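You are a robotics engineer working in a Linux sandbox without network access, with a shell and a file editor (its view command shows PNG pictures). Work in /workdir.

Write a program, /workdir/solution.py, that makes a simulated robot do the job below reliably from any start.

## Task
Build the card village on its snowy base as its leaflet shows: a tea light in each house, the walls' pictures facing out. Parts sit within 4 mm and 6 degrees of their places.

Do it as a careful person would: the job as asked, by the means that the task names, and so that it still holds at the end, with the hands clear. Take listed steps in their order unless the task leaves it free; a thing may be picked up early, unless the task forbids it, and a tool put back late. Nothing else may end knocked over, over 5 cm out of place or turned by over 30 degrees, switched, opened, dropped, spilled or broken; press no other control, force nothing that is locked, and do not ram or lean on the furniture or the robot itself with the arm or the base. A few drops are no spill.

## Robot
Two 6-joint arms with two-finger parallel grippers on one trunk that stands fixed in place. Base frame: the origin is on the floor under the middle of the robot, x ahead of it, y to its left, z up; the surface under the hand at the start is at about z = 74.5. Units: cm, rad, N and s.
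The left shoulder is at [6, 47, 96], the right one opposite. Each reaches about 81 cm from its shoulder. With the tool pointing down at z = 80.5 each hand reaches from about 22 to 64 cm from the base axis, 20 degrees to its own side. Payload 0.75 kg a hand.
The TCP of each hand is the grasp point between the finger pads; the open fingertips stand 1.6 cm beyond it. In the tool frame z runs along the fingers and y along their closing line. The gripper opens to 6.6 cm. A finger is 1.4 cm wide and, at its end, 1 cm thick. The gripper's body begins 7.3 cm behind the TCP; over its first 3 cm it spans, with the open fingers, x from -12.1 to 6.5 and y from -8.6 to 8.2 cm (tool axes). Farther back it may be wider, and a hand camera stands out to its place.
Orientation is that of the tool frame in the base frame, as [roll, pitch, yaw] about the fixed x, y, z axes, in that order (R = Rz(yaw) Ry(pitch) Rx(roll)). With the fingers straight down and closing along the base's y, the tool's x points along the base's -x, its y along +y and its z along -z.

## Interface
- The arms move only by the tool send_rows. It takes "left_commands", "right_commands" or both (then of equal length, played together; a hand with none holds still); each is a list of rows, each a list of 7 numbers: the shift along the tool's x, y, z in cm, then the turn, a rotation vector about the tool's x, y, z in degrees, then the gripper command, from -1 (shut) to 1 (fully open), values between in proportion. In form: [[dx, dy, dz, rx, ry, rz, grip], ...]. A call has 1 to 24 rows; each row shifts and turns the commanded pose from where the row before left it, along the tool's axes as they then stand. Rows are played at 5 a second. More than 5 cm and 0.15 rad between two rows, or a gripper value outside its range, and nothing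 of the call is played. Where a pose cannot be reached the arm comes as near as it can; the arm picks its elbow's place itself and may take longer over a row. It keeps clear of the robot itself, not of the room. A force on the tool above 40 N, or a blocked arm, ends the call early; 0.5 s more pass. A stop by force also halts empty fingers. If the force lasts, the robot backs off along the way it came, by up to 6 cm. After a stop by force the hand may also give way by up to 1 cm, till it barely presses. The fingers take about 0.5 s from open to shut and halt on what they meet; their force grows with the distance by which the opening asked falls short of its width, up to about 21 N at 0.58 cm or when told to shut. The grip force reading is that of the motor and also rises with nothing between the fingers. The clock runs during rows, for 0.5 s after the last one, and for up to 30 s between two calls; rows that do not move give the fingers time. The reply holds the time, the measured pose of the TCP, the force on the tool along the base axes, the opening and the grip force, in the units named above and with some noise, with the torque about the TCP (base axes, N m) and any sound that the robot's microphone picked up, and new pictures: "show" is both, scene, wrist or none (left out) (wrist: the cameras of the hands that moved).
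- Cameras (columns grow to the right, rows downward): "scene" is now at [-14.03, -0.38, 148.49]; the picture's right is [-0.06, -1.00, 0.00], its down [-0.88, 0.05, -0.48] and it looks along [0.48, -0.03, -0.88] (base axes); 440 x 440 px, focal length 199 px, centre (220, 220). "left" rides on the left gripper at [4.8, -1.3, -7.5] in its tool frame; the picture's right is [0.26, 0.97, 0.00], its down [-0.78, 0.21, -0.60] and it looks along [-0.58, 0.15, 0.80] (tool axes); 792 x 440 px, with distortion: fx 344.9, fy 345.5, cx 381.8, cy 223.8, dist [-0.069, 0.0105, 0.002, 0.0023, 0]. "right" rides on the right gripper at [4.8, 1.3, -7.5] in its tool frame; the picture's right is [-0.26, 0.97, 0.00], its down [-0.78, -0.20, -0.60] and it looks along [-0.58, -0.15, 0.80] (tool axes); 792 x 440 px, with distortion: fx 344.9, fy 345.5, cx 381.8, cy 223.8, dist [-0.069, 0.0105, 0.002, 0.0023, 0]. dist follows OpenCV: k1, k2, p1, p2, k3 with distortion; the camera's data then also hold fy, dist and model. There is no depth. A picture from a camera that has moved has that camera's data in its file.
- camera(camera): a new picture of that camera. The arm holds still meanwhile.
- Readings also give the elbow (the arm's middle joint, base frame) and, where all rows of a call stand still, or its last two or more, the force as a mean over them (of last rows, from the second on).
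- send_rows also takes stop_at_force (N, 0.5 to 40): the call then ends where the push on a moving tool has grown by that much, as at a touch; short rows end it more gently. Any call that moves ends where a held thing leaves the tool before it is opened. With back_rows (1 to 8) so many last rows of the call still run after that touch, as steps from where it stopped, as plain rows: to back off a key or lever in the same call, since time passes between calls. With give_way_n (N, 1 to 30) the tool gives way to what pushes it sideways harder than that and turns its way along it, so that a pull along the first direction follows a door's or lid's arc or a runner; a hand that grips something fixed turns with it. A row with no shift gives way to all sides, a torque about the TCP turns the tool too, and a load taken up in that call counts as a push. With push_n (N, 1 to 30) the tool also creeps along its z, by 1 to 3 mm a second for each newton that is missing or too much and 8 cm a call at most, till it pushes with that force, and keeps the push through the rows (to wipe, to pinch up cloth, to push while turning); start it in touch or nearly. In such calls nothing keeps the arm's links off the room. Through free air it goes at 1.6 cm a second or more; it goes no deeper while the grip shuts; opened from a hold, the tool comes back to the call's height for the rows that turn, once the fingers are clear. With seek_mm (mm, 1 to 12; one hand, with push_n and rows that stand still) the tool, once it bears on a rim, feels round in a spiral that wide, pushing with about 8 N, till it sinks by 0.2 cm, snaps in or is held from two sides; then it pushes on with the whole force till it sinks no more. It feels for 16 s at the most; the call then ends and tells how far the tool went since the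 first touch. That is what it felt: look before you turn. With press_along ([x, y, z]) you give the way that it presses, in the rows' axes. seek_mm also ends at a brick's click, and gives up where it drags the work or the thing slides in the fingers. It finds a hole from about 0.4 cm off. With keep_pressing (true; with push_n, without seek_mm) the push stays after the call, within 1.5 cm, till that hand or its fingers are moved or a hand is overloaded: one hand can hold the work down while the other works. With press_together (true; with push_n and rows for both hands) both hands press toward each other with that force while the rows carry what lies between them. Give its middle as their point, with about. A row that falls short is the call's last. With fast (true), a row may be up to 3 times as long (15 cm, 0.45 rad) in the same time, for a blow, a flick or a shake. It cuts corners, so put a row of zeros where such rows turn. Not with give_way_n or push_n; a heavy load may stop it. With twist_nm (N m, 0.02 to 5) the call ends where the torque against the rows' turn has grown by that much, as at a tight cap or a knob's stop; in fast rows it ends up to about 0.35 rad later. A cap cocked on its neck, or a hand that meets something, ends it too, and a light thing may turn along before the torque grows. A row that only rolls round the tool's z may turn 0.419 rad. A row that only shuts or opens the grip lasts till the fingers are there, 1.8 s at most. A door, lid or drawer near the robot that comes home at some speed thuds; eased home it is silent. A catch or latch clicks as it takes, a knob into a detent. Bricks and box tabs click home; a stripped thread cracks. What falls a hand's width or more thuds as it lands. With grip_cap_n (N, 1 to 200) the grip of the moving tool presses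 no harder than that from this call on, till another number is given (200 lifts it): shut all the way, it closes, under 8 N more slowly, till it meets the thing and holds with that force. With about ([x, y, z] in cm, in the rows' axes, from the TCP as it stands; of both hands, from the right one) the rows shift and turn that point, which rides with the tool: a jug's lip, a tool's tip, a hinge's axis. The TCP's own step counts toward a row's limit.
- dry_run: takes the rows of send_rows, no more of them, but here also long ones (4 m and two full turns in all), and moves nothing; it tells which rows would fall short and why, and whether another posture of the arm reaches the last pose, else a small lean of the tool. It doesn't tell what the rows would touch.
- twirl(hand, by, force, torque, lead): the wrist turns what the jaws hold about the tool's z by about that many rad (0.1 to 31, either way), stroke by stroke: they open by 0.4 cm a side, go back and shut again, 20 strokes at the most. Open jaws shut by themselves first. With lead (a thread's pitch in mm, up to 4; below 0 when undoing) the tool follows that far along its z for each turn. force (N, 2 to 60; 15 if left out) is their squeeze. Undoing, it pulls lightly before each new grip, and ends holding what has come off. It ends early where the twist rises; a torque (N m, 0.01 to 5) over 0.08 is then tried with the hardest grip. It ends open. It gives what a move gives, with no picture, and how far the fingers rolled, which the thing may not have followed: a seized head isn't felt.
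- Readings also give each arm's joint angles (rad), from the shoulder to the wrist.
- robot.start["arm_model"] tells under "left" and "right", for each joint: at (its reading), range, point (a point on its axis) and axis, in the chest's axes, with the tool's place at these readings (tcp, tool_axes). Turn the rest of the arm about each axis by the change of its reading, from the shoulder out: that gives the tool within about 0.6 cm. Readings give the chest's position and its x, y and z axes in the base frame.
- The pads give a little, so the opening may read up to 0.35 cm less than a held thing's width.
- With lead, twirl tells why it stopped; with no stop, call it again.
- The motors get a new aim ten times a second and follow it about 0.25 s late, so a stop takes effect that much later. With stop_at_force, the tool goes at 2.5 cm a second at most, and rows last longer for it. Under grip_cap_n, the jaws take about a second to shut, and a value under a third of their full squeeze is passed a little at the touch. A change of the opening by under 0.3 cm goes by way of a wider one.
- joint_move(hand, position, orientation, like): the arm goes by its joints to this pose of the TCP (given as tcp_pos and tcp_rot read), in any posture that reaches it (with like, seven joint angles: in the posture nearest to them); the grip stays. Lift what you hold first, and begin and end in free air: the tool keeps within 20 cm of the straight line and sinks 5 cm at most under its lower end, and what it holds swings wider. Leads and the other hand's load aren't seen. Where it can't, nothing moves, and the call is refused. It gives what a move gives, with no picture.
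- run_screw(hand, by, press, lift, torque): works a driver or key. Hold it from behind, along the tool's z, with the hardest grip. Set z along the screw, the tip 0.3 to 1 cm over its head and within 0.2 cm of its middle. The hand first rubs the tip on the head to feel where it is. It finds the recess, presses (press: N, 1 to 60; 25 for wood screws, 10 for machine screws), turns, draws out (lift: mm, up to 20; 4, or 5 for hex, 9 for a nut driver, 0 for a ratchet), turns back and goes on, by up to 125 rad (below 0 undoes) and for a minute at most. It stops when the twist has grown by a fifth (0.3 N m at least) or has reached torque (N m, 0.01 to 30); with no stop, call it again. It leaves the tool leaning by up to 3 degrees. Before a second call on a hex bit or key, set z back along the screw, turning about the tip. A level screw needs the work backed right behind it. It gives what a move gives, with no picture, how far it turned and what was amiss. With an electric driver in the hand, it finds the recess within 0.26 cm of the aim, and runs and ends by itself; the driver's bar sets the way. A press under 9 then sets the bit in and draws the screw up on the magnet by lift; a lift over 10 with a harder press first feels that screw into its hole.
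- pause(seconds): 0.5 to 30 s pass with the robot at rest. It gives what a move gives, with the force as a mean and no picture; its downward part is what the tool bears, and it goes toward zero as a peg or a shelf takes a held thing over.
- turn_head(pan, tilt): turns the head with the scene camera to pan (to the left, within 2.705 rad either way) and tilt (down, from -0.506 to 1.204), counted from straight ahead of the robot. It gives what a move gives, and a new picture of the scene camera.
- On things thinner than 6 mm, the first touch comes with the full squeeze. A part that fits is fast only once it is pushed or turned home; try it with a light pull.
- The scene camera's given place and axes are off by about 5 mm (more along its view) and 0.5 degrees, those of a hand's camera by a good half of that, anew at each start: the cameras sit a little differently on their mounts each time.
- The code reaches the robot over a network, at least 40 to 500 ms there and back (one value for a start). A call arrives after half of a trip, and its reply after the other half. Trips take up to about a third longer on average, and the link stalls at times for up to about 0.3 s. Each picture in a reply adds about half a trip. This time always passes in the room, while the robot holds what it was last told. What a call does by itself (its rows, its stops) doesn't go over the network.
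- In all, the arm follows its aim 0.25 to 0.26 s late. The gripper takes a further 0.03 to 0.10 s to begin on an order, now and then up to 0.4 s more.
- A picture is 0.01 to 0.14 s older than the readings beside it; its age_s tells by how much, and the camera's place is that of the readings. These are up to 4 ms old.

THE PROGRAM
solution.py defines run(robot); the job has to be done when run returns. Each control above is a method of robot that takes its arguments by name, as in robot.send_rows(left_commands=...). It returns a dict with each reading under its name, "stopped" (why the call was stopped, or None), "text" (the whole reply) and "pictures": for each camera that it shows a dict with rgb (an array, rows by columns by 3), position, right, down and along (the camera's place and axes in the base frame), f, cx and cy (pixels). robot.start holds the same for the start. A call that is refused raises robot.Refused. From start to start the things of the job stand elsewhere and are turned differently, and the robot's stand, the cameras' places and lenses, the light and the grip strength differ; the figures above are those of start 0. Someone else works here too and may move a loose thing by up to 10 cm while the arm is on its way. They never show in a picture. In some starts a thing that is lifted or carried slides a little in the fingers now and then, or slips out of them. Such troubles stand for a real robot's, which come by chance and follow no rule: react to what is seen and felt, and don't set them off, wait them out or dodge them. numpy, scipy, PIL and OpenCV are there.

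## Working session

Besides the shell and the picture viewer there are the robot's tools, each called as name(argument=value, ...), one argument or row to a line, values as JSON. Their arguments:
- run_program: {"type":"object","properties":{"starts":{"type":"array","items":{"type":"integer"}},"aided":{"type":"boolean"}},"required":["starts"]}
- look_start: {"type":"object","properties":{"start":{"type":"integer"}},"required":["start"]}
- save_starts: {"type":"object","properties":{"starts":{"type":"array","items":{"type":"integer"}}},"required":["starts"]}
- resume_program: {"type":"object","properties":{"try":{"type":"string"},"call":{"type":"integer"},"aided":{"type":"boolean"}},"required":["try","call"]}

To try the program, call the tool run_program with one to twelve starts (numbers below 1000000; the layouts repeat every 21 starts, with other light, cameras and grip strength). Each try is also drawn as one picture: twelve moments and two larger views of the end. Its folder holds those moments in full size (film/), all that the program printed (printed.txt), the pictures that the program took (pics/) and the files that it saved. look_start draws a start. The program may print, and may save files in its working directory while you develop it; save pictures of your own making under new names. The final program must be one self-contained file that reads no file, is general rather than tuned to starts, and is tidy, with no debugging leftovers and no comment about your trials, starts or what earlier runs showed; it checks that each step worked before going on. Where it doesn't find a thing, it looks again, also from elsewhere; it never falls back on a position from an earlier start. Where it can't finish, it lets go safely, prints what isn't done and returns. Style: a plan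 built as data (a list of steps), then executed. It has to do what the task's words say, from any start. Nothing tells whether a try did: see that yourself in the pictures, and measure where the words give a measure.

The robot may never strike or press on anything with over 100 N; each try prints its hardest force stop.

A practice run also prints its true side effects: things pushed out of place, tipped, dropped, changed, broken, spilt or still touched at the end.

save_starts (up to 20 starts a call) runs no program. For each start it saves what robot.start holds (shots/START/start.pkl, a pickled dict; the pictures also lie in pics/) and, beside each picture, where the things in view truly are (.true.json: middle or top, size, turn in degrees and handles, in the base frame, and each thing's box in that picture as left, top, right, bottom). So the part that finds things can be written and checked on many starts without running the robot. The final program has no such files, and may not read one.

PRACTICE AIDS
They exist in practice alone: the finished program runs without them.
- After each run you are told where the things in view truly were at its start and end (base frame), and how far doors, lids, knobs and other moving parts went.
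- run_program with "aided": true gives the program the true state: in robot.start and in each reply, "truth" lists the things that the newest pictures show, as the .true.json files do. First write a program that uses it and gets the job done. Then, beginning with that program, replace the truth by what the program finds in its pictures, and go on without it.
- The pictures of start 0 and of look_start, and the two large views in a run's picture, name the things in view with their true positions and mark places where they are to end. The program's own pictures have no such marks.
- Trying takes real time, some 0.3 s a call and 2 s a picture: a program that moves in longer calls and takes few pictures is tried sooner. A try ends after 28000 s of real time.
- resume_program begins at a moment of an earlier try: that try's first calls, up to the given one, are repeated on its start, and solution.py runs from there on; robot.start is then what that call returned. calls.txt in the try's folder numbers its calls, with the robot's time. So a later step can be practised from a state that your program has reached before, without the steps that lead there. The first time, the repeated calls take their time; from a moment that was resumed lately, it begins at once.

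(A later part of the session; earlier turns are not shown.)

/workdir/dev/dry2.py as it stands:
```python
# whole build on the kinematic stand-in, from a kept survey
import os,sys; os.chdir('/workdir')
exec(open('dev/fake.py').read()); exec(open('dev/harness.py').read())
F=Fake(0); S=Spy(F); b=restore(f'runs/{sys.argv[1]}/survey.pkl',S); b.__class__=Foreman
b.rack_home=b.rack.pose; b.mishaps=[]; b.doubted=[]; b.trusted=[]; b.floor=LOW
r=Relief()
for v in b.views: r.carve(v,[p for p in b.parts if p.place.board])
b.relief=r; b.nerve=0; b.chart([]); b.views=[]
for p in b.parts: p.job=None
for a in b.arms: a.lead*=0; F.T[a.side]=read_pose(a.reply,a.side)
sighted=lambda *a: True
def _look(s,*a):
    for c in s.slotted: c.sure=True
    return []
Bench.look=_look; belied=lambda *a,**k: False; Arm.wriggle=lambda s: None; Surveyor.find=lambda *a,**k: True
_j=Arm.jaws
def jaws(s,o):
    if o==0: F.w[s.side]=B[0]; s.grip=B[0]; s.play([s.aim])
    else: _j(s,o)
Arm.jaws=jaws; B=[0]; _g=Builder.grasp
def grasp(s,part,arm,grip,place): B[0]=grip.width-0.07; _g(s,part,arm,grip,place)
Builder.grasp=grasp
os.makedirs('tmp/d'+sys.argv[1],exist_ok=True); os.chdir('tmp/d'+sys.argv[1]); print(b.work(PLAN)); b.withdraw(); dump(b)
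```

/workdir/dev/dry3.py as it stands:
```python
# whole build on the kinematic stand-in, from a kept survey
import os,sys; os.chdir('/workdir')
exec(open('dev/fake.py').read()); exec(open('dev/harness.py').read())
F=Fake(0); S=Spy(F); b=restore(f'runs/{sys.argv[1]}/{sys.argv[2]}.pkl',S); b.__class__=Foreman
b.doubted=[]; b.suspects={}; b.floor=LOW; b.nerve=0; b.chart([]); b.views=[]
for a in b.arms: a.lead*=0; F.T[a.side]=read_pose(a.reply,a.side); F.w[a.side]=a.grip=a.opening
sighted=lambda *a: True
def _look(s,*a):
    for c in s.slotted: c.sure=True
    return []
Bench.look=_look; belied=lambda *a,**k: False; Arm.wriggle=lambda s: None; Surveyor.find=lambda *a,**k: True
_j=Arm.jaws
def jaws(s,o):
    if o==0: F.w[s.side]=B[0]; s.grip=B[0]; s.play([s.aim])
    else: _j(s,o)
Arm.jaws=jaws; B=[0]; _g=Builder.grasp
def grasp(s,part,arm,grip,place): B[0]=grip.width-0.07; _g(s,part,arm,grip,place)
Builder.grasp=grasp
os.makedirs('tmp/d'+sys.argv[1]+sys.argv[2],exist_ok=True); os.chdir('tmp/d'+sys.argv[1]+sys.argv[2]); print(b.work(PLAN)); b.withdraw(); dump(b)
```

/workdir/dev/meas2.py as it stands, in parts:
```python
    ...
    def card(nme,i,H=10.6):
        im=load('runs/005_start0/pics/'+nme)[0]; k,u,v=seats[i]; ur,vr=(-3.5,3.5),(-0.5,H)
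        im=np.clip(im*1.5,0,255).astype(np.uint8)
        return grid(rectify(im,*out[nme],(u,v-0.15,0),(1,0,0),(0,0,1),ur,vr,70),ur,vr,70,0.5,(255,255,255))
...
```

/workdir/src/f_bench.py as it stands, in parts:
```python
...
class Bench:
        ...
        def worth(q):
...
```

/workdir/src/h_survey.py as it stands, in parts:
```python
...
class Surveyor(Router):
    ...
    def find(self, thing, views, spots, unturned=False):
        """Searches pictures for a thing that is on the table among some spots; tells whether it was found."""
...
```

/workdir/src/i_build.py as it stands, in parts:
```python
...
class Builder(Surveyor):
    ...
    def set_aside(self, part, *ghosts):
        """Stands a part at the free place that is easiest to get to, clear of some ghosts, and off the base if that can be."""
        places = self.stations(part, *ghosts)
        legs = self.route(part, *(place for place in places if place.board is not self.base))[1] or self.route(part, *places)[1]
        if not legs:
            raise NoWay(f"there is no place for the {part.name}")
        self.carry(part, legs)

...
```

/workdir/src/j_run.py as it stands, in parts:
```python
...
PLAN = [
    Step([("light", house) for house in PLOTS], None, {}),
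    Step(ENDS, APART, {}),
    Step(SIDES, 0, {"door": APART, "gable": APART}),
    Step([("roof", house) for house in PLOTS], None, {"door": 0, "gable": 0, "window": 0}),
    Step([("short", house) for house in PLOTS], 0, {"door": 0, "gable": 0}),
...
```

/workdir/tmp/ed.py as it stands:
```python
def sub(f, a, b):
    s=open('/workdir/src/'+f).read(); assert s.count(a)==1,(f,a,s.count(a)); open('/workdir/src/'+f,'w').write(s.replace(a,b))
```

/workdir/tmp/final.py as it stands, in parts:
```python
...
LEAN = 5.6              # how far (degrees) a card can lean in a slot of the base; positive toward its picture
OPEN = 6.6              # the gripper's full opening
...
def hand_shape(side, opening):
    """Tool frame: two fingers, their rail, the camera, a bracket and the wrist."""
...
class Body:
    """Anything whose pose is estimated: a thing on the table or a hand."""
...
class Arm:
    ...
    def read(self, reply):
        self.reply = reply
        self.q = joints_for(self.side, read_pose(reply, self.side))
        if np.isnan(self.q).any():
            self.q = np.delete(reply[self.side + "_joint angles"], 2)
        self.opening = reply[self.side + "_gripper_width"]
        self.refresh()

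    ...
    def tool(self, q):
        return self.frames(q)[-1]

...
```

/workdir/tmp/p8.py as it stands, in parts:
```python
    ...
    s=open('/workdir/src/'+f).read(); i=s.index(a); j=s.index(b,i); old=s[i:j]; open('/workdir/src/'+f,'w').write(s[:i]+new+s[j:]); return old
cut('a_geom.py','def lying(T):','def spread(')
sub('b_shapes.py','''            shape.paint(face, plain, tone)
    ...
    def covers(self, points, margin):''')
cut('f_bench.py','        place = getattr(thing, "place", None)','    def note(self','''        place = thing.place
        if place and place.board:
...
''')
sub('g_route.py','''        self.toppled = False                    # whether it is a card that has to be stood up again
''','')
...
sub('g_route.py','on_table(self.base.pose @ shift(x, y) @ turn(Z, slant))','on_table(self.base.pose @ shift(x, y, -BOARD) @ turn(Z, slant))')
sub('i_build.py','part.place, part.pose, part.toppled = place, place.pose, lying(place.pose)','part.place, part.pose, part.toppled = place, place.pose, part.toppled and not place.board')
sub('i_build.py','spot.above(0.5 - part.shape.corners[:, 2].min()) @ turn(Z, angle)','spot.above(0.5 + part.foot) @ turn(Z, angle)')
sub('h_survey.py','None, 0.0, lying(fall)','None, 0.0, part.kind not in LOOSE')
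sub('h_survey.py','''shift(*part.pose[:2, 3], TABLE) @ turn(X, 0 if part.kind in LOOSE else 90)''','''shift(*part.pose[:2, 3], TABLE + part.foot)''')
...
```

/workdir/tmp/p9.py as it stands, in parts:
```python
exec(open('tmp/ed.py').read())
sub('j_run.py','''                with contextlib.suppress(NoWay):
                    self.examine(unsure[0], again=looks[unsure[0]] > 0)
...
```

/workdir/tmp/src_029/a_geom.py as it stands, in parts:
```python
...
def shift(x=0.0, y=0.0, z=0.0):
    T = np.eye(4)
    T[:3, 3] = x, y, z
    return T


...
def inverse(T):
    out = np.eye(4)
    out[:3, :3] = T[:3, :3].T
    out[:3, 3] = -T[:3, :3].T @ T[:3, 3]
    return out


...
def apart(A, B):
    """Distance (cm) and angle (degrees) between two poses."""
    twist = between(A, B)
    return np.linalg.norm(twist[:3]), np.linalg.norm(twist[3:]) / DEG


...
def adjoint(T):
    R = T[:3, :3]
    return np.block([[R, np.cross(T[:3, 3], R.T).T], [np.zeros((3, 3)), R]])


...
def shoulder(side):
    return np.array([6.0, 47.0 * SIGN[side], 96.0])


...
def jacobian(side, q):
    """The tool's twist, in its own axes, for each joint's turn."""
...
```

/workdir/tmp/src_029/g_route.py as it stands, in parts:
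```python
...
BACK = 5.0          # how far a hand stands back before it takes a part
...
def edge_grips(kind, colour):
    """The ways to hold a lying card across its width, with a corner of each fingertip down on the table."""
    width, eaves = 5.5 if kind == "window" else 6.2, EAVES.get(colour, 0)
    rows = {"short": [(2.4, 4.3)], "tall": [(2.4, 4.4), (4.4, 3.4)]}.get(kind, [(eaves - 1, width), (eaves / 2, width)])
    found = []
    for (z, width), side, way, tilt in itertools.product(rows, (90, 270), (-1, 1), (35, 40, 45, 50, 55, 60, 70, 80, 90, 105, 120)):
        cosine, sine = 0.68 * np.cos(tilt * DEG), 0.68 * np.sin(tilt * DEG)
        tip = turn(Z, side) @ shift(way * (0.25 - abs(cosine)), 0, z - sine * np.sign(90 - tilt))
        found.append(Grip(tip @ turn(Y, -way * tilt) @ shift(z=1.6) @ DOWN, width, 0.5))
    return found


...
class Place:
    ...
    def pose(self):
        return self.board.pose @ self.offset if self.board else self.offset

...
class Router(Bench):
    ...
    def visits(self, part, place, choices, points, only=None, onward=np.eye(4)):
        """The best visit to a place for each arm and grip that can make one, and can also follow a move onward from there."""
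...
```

```bash
cd /workdir && cp -r src tmp/src_031 && python dev/final.py solution.py && python -m py_compile solution.py && sed -n 1,157p solution.py && awk 'length>130{print FILENAME": "FNR": "length}' solution.py; grep -n -i "print(\|open(\|truth\|start [0-9]\|trial\b\|debug\|TODO" solution.py
```

```text
unused def run
lines 2293 longest 139 over 130: 11
import collections
import contextlib
import functools
import itertools

import cv2
import numpy as np
from scipy.ndimage import binary_dilation, binary_erosion, gaussian_filter
from scipy.optimize import least_squares
from scipy.signal import fftconvolve
from scipy.spatial import ConvexHull
from scipy.spatial.transform import Rotation

# ---------------------------------------------------------------- poses (4 x 4, cm)

X, Y, Z = np.eye(3)
DEG = np.pi / 180
TABLE = 74.5
LEDGE = 18.8, 84.0      # front edge and top of the robot's own platform


def shift(x=0.0, y=0.0, z=0.0):
    T = np.eye(4)
    T[:3, 3] = x, y, z
    return T


def spin(vector):
    T = np.eye(4)
    T[:3, :3] = cv2.Rodrigues(np.asarray(vector, float))[0]
    return T


def turn(axis, degrees):
    return spin(axis * degrees * DEG)


def inverse(T):
    out = np.eye(4)
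    out[:3, :3] = T[:3, :3].T
    out[:3, 3] = -T[:3, :3].T @ T[:3, 3]
    return out


def apply(T, points):
    return np.asarray(points, float) @ T[:3, :3].T + T[:3, 3]


def step(twist):
    """The pose that a shift and a rotation vector lead to."""
    T = spin(twist[3:])
    T[:3, 3] = twist[:3]
    return T


def steps(twists):
    """The same for many twists."""
    poses = np.tile(np.eye(4), (len(twists), 1, 1))
    poses[:, :3, :3], poses[:, :3, 3] = Rotation.from_rotvec(twists[:, 3:]).as_matrix(), twists[:, :3]
    return poses


def between(A, B):
    """Shift and rotation vector from pose A to pose B, in the axes of A."""
    T = inverse(A) @ B
    return np.r_[T[:3, 3], Rotation.from_matrix(T[:3, :3]).as_rotvec()]


def apart(A, B):
    """Distance (cm) and angle (degrees) between two poses."""
    twist = between(A, B)
    return np.linalg.norm(twist[:3]), np.linalg.norm(twist[3:]) / DEG


def blend(A, B, part):
    return A @ step(between(A, B) * part)


def adjoint(T):
    R = T[:3, :3]
    return np.block([[R, np.cross(T[:3, 3], R.T).T], [np.zeros((3, 3)), R]])


def yaw(T):
    return np.arctan2(T[1, 0], T[0, 0]) / DEG


def spread(*sizes):
    """Six sizes in cm and rad, from two or six in cm and degrees."""
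    return np.repeat(sizes, 6 // len(sizes)) * np.repeat([1, DEG], 3)


def unit(v):
    return v / np.maximum(np.linalg.norm(v, axis=-1, keepdims=True), 1e-9)


# ---------------------------------------------------------------- arm kinematics

SIGN = {"left": 1, "right": -1}
UPPER_ARM, UPPER_BEND, FOREARM, WRIST_TO_TCP = 30.59, 0.1962, 30.0, 19.97
LIMITS = np.array([[-3.054, 3.054], [-1.815, 1.2217], [0.035, 3.1067],
                   [-3.054, 3.054], [-1.8326, 2.199], [-3.054, 3.054]])
DOWN = turn(Y, 180)


def shoulder(side):
    return np.array([6.0, 47.0 * SIGN[side], 96.0])


def chain(side, q):
    """The frames of the six joints and of the tool."""
    up = -SIGN[side] * Z
    frames = [shift(*shoulder(side)) @ spin(up * q[0])]
    frames.append(frames[-1] @ spin(Y * q[1]))
    elbow = UPPER_ARM * np.array([np.sin(UPPER_BEND), 0, np.cos(UPPER_BEND)])
    frames.append(frames[-1] @ shift(*elbow) @ spin(Y * q[2]))
    frames.append(frames[-1] @ shift(z=FOREARM) @ spin(up * q[3]))
    frames.append(frames[-1] @ spin(Y * q[4]))
    frames.append(frames[-1] @ spin(up * q[5]))
    frames.append(frames[-1] @ shift(z=WRIST_TO_TCP))
    return frames


def forward(side, q):
    return chain(side, q)[-1]


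def jacobian(side, q):
    """The tool's twist, in its own axes, for each joint's turn."""
    frames = chain(side, q)
    axes = np.array([F[:3, 1] if i in (1, 2, 4) else -SIGN[side] * F[:3, 2] for i, F in enumerate(frames[:6])])
    arms = frames[6][:3, 3] - np.array([F[:3, 3] for F in frames[:6]])
    R = frames[6][:3, :3]
    return np.vstack([(np.cross(axes, arms) @ R).T, (axes @ R).T])


def joints_for(side, T):
    """Joint angles (elbow up, wrist bent down) for one tool pose or many; NaN beyond the arm's length."""
    x, y, z = np.moveaxis(T[..., :3, 3] - T[..., :3, 2] * WRIST_TO_TCP - shoulder(side), -1, 0)
    cosine = (x * x + y * y + z * z - UPPER_ARM ** 2 - FOREARM ** 2) / (2 * UPPER_ARM * FOREARM)
    heading, bend = np.arctan2(y, x), np.arccos(np.where(abs(cosine) < 1, cosine, np.nan))
    lean = np.arctan2(np.hypot(x, y), z) - np.arctan2(FOREARM * np.sin(bend), UPPER_ARM + FOREARM * cosine)
    c, s, ch, sh = np.cos(lean + bend), np.sin(lean + bend), np.cos(heading), np.sin(heading)
    axes = np.array([[ch * c, sh * c, -s], [-sh, ch, 0 * c], [ch * s, sh * s, c]])
    M, g = np.einsum("ij...,...jk->ik...", axes, T[..., :3, :3]), -SIGN[side]
    return np.stack([g * heading, lean - UPPER_BEND, bend + UPPER_BEND, g * np.arctan2(M[1, 2], M[0, 2]),
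                     np.arccos(np.clip(M[2, 2], -1, 1)), g * np.arctan2(M[2, 1], -M[2, 0])], -1)


def mount(side):
    """The hand camera's nominal pose in the tool frame."""
    g = SIGN[side]
    u, _, v = np.linalg.svd(np.array([[0.256 * g, 0.967, 0], [-0.776, 0.205 * g, -0.597], [-0.577, 0.153 * g, 0.803]]).T)
    T = shift(4.81, -1.29 * g, -7.47)
    T[:3, :3] = u @ v
    return T

solution.py: 1104: 139
solution.py: 1199: 131
solution.py: 1290: 132
solution.py: 1352: 131
solution.py: 1365: 132
solution.py: 1477: 131
solution.py: 1755: 133
solution.py: 1840: 132
solution.py: 2063: 133
solution.py: 2101: 132
solution.py: 2190: 136
1253:        best, lean, seen = max(trials, key=lambda trial: trial[0])
1830:                trial = fit(self.latest, [part], self.things, [Tie(part, part.pose, (0.2, 2))], (12, 6, 3, 1.5))
1831:                found, shown = support(trial, part)
2271:                print(f"Setback: {trouble}.")
2293:    print("The village is built." if finished and not left else f"Not done: {', '.join(left) or 'the last check'}.")
```

```bash
cd /workdir && cat src/d_search.py
```

```text
# ---------------------------------------------------------------- searching pictures

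def leaning(seen, wanted):
    """How clearly seen colours are wanted ones, even if blurred into the wood of the table, from 0 to 1."""
    have, want = tint(seen) - tint(WOOD), tint(wanted) - tint(WOOD)
    size = np.linalg.norm(want, axis=-1)
    part = np.clip((have * want).sum(-1) / size ** 2, 0, 1.1)
    astray = ((have - part[..., None] * want) ** 2).sum(-1) / (0.07 + 0.2 * size) ** 2
    level = np.log((seen.max(-1) + 5) / (wanted.max(-1) + 5))
    return np.clip(2 * part - 0.35, 0, 1) * np.exp(-0.5 * (astray + (np.maximum(abs(level + 0.3) - 0.55, 0) / 0.25) ** 2))


def rate(views, bodies, poses, blockers):
    """How well the views show all the colours of a body, and of those that ride on it, at each of many poses."""
    seats = [inverse(bodies[0].pose) @ body.pose for body in bodies]
    spots = np.vstack([np.c_[apply(seat, body.shape.patches[:, :3]), body.shape.patches[:, 3:6] @ seat[:3, :3].T,
                             body.shape.patches[:, 6:]] for seat, body in zip(seats, bodies)])
    spots = spots[(spots[:, 9] > 0) | (len(bodies) == 1)]
    groups = (spots[:, None, 6:] == np.unique(spots[:, 6:], axis=0)).all(-1)
    shares = groups / groups.sum(0)
    counts = np.full((len(poses), groups.shape[1]), 0.3)
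    scores, middles = 0.02 * counts, poses[:, :3] @ np.r_[spots[:, :3].mean(0), 1]
    for view, first in itertools.product(views, range(0, len(poses), 5000)):
        some = first + np.flatnonzero(view.sees(middles[first:first + 5000], blockers))
        if len(some):
            turns = poses[some, :3, :3].transpose(0, 2, 1)
            points = spots[:, :3] @ turns + poses[some, None, :3, 3]
            pixels = view.pixels(points)
            shown = view.shows(pixels) & ((unit(view.pose[:3, 3] - points) * (spots[:, 3:6] @ turns)).sum(-1) > 0.15)
            like = leaning(view.colours(pixels), spots[:, 6:9])
            scores[some] += (shown * np.where(spots[:, 9] > 0, like, 1 - like)) @ shares
            counts[some] += shown @ shares
    return np.exp(np.log(scores / counts + 0.01).mean(1))


def hunt(views, bodies, poses, pitch, blockers, count=8):
    """The best places for a body among and between poses that lie a pitch apart, with their ratings."""
    ratings, dice = rate(views, bodies, poses, blockers), np.random.default_rng(0)
    for _ in range(count):
        best = poses[ratings.argmax()]
        alike = np.linalg.norm(poses[:, :3, :3] - best[:3, :3], axis=(1, 2)) <= 4.5 * max(pitch[3:])
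        ratings[alike & (np.linalg.norm(poses[:, :3, 3] - best[:3, 3], axis=1) < 3 * max(pitch[:3]))] = -1
        for size in (0.6, 0.25):
            near = best @ steps(np.vstack([np.zeros(6), dice.normal(0, size, (80, 6)) * pitch]))
            closer = rate(views, bodies, near, blockers)
            best = near[closer.argmax()]
        yield closer.max(), best


def trace(view, card, spots, count=4):
    """The best places among some spots for a card that lies on its face or back, by its outline alone, with their ratings."""
    rim, pitch, half = card.shape.edges[card.shape.edges[:, 7] > 0.9], 0.2, 35
    axes = [np.arange(low - 7, high + 7, pitch) for low, high in zip(spots.min(0)[:2], spots.max(0)[:2])]
    grid = np.stack(np.meshgrid(*axes, [TABLE + 0.6], indexing="ij"), -1)[:, :, 0]
    pixels = view.pixels(grid)
    dx, dy = np.gradient(cv2.GaussianBlur(np.log(view.colours(pixels) + 12), (0, 0), 1.2), axis=(0, 1))
    field = ((dx + 1j * dy) ** 2).sum(-1) * view.shows(pixels)      # squared, so that either side may be the lighter one
    field, finds = field / (abs(field) + 0.0005), []
    for angle in range(0, 360, 5):
        pose = turn(Z, angle) @ turn(X, 90) @ shift(z=-rim[:, 2].mean())
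        stencil = np.zeros((2 * half + 1, 2 * half + 1), complex)
        cells = half - (apply(pose, rim[:, :3])[:, :2] / pitch).round().astype(int)
        stencil[tuple(cells.T)] = -(rim[:, 3:6] @ pose[:2, :3].T @ (1, -1j)) ** 2 / len(rim)
        scores = fftconvolve(field, stencil, "same").real
        finds.append((scores.max(), shift(*grid.reshape(-1, 3)[scores.argmax()]) @ pose))
    for rating, pose in sorted(finds, key=lambda find: -find[0])[:count]:
        yield from ((rating, pose @ turn(Z, face)) for face in (0, 180))


def bare_wood(view, parts):
    """The pixels of a view that show nothing but the table."""
    mask = (likeness(view.image, np.float32(WOOD), 0.1) > 0.5).astype(np.uint8)
    for part in parts:
        cv2.fillConvexPoly(mask, cv2.convexHull(view.pixels(apply(part.pose, part.shape.corners)).astype(np.int32)), 0)
    _, labels, sizes, _ = cv2.connectedComponentsWithStats(cv2.morphologyEx(mask, cv2.MORPH_OPEN, np.ones((3, 3))))
    return (labels > 0) & (sizes[labels, cv2.CC_STAT_AREA] > 0.06 * view.focal.prod())


class Relief:
    """How high the things on the table may be, at most: all is taken to be full till a camera has looked through it."""

    CELL = 1.5
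    STEEP, TALLEST = 3.3, 31    # what is tall leans back, as a leaflet on its stand does

    def __init__(self):
        axes = np.arange(26, 90, self.CELL), np.arange(-63, 64, self.CELL), np.arange(0, 32, self.CELL) + TABLE
        self.points = np.stack(np.meshgrid(*axes, indexing="ij"), -1)
        self.free = np.zeros(self.points.shape[:3], bool)

    def carve(self, view, parts):
        pixels = view.pixels(self.points)
        shown = view.shows(pixels)
        columns, rows = pixels[shown].round().astype(int).T
        self.free[shown] |= bare_wood(view, parts)[rows, columns]

    def omit(self, thing):
        """Leaves a known thing out of the map."""
        self.free[..., 0] |= thing.covers(self.points[..., 0, :], 1.6)

    def feet(self, inset):
        """Points just above the table wherever it is not bare, lowered by an inset."""
        return self.points[~self.free[..., 0], 0] + (0.8 - inset) * Z

    def surface(self, inset):
        """Points on the outside of all that stands about, moved inward by an inset."""
        xs = self.points[..., 0, 0]
        inland = xs - np.maximum.accumulate(np.where(self.free[..., 0], xs, xs.min() - self.CELL))
        heights = self.points[..., 2] - TABLE
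        full = np.logical_and.accumulate(~self.free & (heights < np.minimum(self.STEEP * inland, self.TALLEST)[..., None]), -1)
        full |= binary_dilation(full, np.ones((1, 7, 1))) & ~self.free & (heights > 8)      # boards overhang their feet
        inward = unit(np.stack(np.gradient(gaussian_filter(full.astype(float), 1)), -1))
        return (self.points + inset * inward)[full & ~binary_erosion(full, border_value=1) & (heights > 0)]
```

```bash
cd /workdir && awk 'length>130{print FNR": "$0}' solution.py
```

```text
1104:                 wanted = [np.minimum(gaps, care ** 3 * gaps) + np.dot(apart(arm.tool(q), end), (1, 0.1)) * care ** 3 * np.array([0.2, 0.5])
1199:                 J = np.c_[jacobian(arm.side, q), adjoint(inverse(arm.tool(q)) @ shift(*shoulder(arm.side))), adjoint(arm.mounting)]
1290:         """Postures from which an arm's camera sees a part at some poses, past the ghosts of the other hand, each with its worth."""
1352:     for (z, width), side, way, tilt in itertools.product(rows, (90, 270), (-1, 1), (35, 40, 45, 50, 55, 60, 70, 80, 90, 105, 120)):
1365:         self.lean, self.sure = 0.0, False       # how it leans in a slot of the base, and whether that was seen since the last touch
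1477:         return all(other is part or apart(place.pose, other.pose)[0] > 1 or (other.job and not place.slot) for other in self.parts)
1755:                     if any(self.find(thing, self.views, spots, unturned) for unturned in (True, False)[count > 3 or thing.toppled:]):
1840: AIM = {"light": (0.07, 0.07, 0.35, 1.5, 1.5, 6), "roof": (0.15, 0.12, 0.22, 1.5, 1.5, 1.5), "tall": (0.12, 0.12, 0.35, 1.2, 1.2, 2)}
2063:                 return self.set_aside(other, *(Body("", pose @ shift(z=-back), hand_shape(arm.side, OPEN)) for back in (0, 2, BACK)))
2101:         arm, index = min(visits, key=lambda key: visits[key].price + 0.5 * choices[key[1]].price - 0.3 * choices[key[1]].pose[2, 3])
2190:             wrong = [card for card in cards if card.sure and abs(card.lean - needs[card.kind]) > LEAN / 2 and self.plumbings[card] < 10]
```

```bash
cd /workdir && cat > /tmp/e.py <<'EOF'
exec(open('tmp/ed.py').read())
sub('a_geom.py','import collections\n','''"""Builds the card village: a tea light, four walls and a roof on each plot, and a crossed fir on each lawn.

Shapes of the base, the rack and the parts are fitted to the pictures, which also calibrates the arms. One hand carries
a part while the other looks on. PLAN, near the end, lists the steps; each is checked, and planned anew after a trouble.
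"""
import collections
''')
sub('f_bench.py','''                wanted = [np.minimum(gaps, care ** 3 * gaps) + np.dot(apart(arm.tool(q), end), (1, 0.1)) * care ** 3 * np.array([0.2, 0.5])
                          for end, gaps in ends]
''','''                wanted = [np.minimum(gaps, care ** 3 * gaps)
                          + np.dot(apart(arm.tool(q), end), (1, 0.1)) * care ** 3 * np.array([0.2, 0.5]) for end, gaps in ends]
''')
sub('f_bench.py','''                J = np.c_[jacobian(arm.side, q), adjoint(inverse(arm.tool(q)) @ shift(*shoulder(arm.side))), adjoint(arm.mounting)]
''','''                seat = inverse(arm.tool(q)) @ shift(*shoulder(arm.side))
                J = np.c_[jacobian(arm.side, q), adjoint(seat), adjoint(arm.mounting)]
''')
sub('f_bench.py','''at some poses, past the ghosts of the other hand, each with its worth."""''','''at some poses, past the other hand's ghosts, with their worth."""''')
sub('g_route.py','''    found = []
    for (z, width), side, way, tilt in itertools.product(rows, (90, 270), (-1, 1), (35, 40, 45, 50, 55, 60, 70, 80, 90, 105, 120)):
''','''    found, tilts = [], (35, 40, 45, 50, 55, 60, 70, 80, 90, 105, 120)
    for (z, width), side, way, tilt in itertools.product(rows, (90, 270), (-1, 1), tilts):
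''')
sub('g_route.py','''# how it leans in a slot of the base, and whether that was seen since the last touch''','''# its lean in a slot of the base, and whether that was seen since its last touch''')
sub('g_route.py','''        return all(other is part or apart(place.pose, other.pose)[0] > 1 or (other.job and not place.slot) for other in self.parts)
''','''        return all(other is part or apart(place.pose, other.pose)[0] > 1 or (other.job and not place.slot)
                   for other in self.parts)
''')
sub('h_survey.py','''                    if any(self.find(thing, self.views, spots, unturned) for unturned in (True, False)[count > 3 or thing.toppled:]):
''','''                    manners = (False,) if count > 3 or thing.toppled else (True, False)
                    if any(self.find(thing, self.views, spots, unturned) for unturned in manners):
''')
sub('i_build.py','''AIM = {"light": (0.07, 0.07, 0.35, 1.5, 1.5, 6), "roof": (0.15, 0.12, 0.22, 1.5, 1.5, 1.5), "tall": (0.12, 0.12, 0.35, 1.2, 1.2, 2)}
''','''# How closely a part is lined up with its place (cm and degrees).
AIM = {"light": (0.07, 0.07, 0.35, 1.5, 1.5, 6), "roof": (0.15, 0.12, 0.22, 1.5, 1.5, 1.5),
       "tall": (0.12, 0.12, 0.35, 1.2, 1.2, 2)}
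''')
sub('i_build.py','''                return self.set_aside(other, *(Body("", pose @ shift(z=-back), hand_shape(arm.side, OPEN)) for back in (0, 2, BACK)))
''','''                ghosts = [Body("", pose @ shift(z=-back), hand_shape(arm.side, OPEN)) for back in (0, 2, BACK)]
                return self.set_aside(other, *ghosts)
''')
sub('i_build.py','''        arm, index = min(visits, key=lambda key: visits[key].price + 0.5 * choices[key[1]].price - 0.3 * choices[key[1]].pose[2, 3])
''','''        prices = [0.5 * grip.price - 0.3 * grip.pose[2, 3] for grip in choices]
        arm, index = min(visits, key=lambda key: visits[key].price + prices[key[1]])
''')
sub('j_run.py','''            wrong = [card for card in cards if card.sure and abs(card.lean - needs[card.kind]) > LEAN / 2 and self.plumbings[card] < 10]
''','''            wrong = [card for card in cards
                     if card.sure and abs(card.lean - needs[card.kind]) > LEAN / 2 and self.plumbings[card] < 10]
''')
EOF
python /tmp/e.py; python dev/final.py solution.py && python -m py_compile solution.py; rm -rf tmp/src_031; cp -r src tmp/src_031; cp solution.py tmp/solution_031.py; export OMP_NUM_THREADS=1 OPENBLAS_NUM_THREADS=1; (timeout 400 python dev/dry3.py 030_start187 trouble0195 > tmp/d2.txt 2>&1 & timeout 400 python dev/dry2.py 028_start154 > tmp/d1.txt 2>&1; wait); cat tmp/d1.txt tmp/d2.txt; python -c "import pyflakes" 2>&1 | tail -1
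```

```text
unused def run
lines 2306 longest 130 over 130: 0
True
calls 551 real 166 pic 1 move 0 cpu 166 MB 250
True
calls 523 real 142 pic 1 move 0 cpu 141 MB 150
ModuleNotFoundError: No module named 'pyflakes'
```

```bash
cd /workdir && python - <<'EOF'
import symtable,builtins,ast
s=open('solution.py').read(); t=symtable.symtable(s,'s','exec')
top={x.get_name() for x in t.get_symbols() if x.is_assigned() or x.is_imported() or x.is_namespace()}
def walk(t):
    for x in t.get_symbols():
        if x.is_global() and x.is_referenced() and x.get_name() not in top and not hasattr(builtins,x.get_name()): print('undefined',t.get_name(),x.get_name())
    for c in t.get_children(): walk(c)
walk(t)
tree=ast.parse(s)
defs={n.name for n in ast.walk(tree) if isinstance(n,ast.FunctionDef)}|{n.attr for n in ast.walk(tree) if isinstance(n,ast.Attribute) and isinstance(n.ctx,ast.Store)}|{n.id for c in ast.walk(tree) if isinstance(c,ast.ClassDef) for a in c.body if isinstance(a,ast.Assign) for n in ast.walk(a) if isinstance(n,ast.Name)}
print({n.attr for n in ast.walk(tree) if isinstance(n,ast.Attribute) and isinstance(n.value,ast.Name) and n.value.id in('self','arm','part','card','thing')}-defs)
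EOF
grep -n "good, total = support" solution.py | head -20; tail -45 solution.py
```

```text
set()
653:    good, total = support(sets, *bodies)
658:    good, total = support(sets, *bodies)
1217:            good, total = support(sets, self.base)
1246:            good, total = support(sets, *self.riders(thing))
1669:            good, total = support(sets, *riders)
1828:        good, total = support(sets, part)
        """Looks the finished village over; whatever sits askew is put on again."""
        for part in self.parts:
            if part.kind in ("roof", "tall"):
                self.suspect(part, part.place)
        self.straighten({"door": 0, "gable": 0, "short": 0}, PLOTS)

    def work(self, plan):
        """Tells whether the plan was carried out."""
        for arm in self.arms:
            arm.anchor(arm.q)
        for _ in range(SETBACKS):
            try:
                if self.rack_home is None:
                    self.survey()
                self.recover()
                self.track()
                self.tidy()
                while self.undone(plan):
                    self.advance(self.undone(plan))
                self.inspect()
                return True
            except Trouble as trouble:
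                print(f"Setback: {trouble}.")
                if isinstance(trouble, Hopeless):
                    break
        return False

    def withdraw(self):
        """Empties the hands and takes them away."""
        for arm, put_down in itertools.product(self.arms, (self.set_aside, self.set_aside, self.lay_down)):
            if arm.held and arm.opening > 0.1:
                with contextlib.suppress(Trouble):
                    put_down(arm.held)
        for arm in self.arms:
            with contextlib.suppress(Trouble):
                self.park(arm)


def run(robot):
    foreman = Foreman(robot)
    finished = foreman.work(PLAN)
    foreman.withdraw()
    left = [f"the {job.kind} on the {job.house} side" for jobs in foreman.undone(PLAN) for job in jobs]
    left += [f"setting the {card.name} upright" for card in foreman.slotted if card.sure and abs(card.lean) > LEAN / 2]
    print("The village is built." if finished and not left else f"Not done: {', '.join(left) or 'the last check'}.")
```

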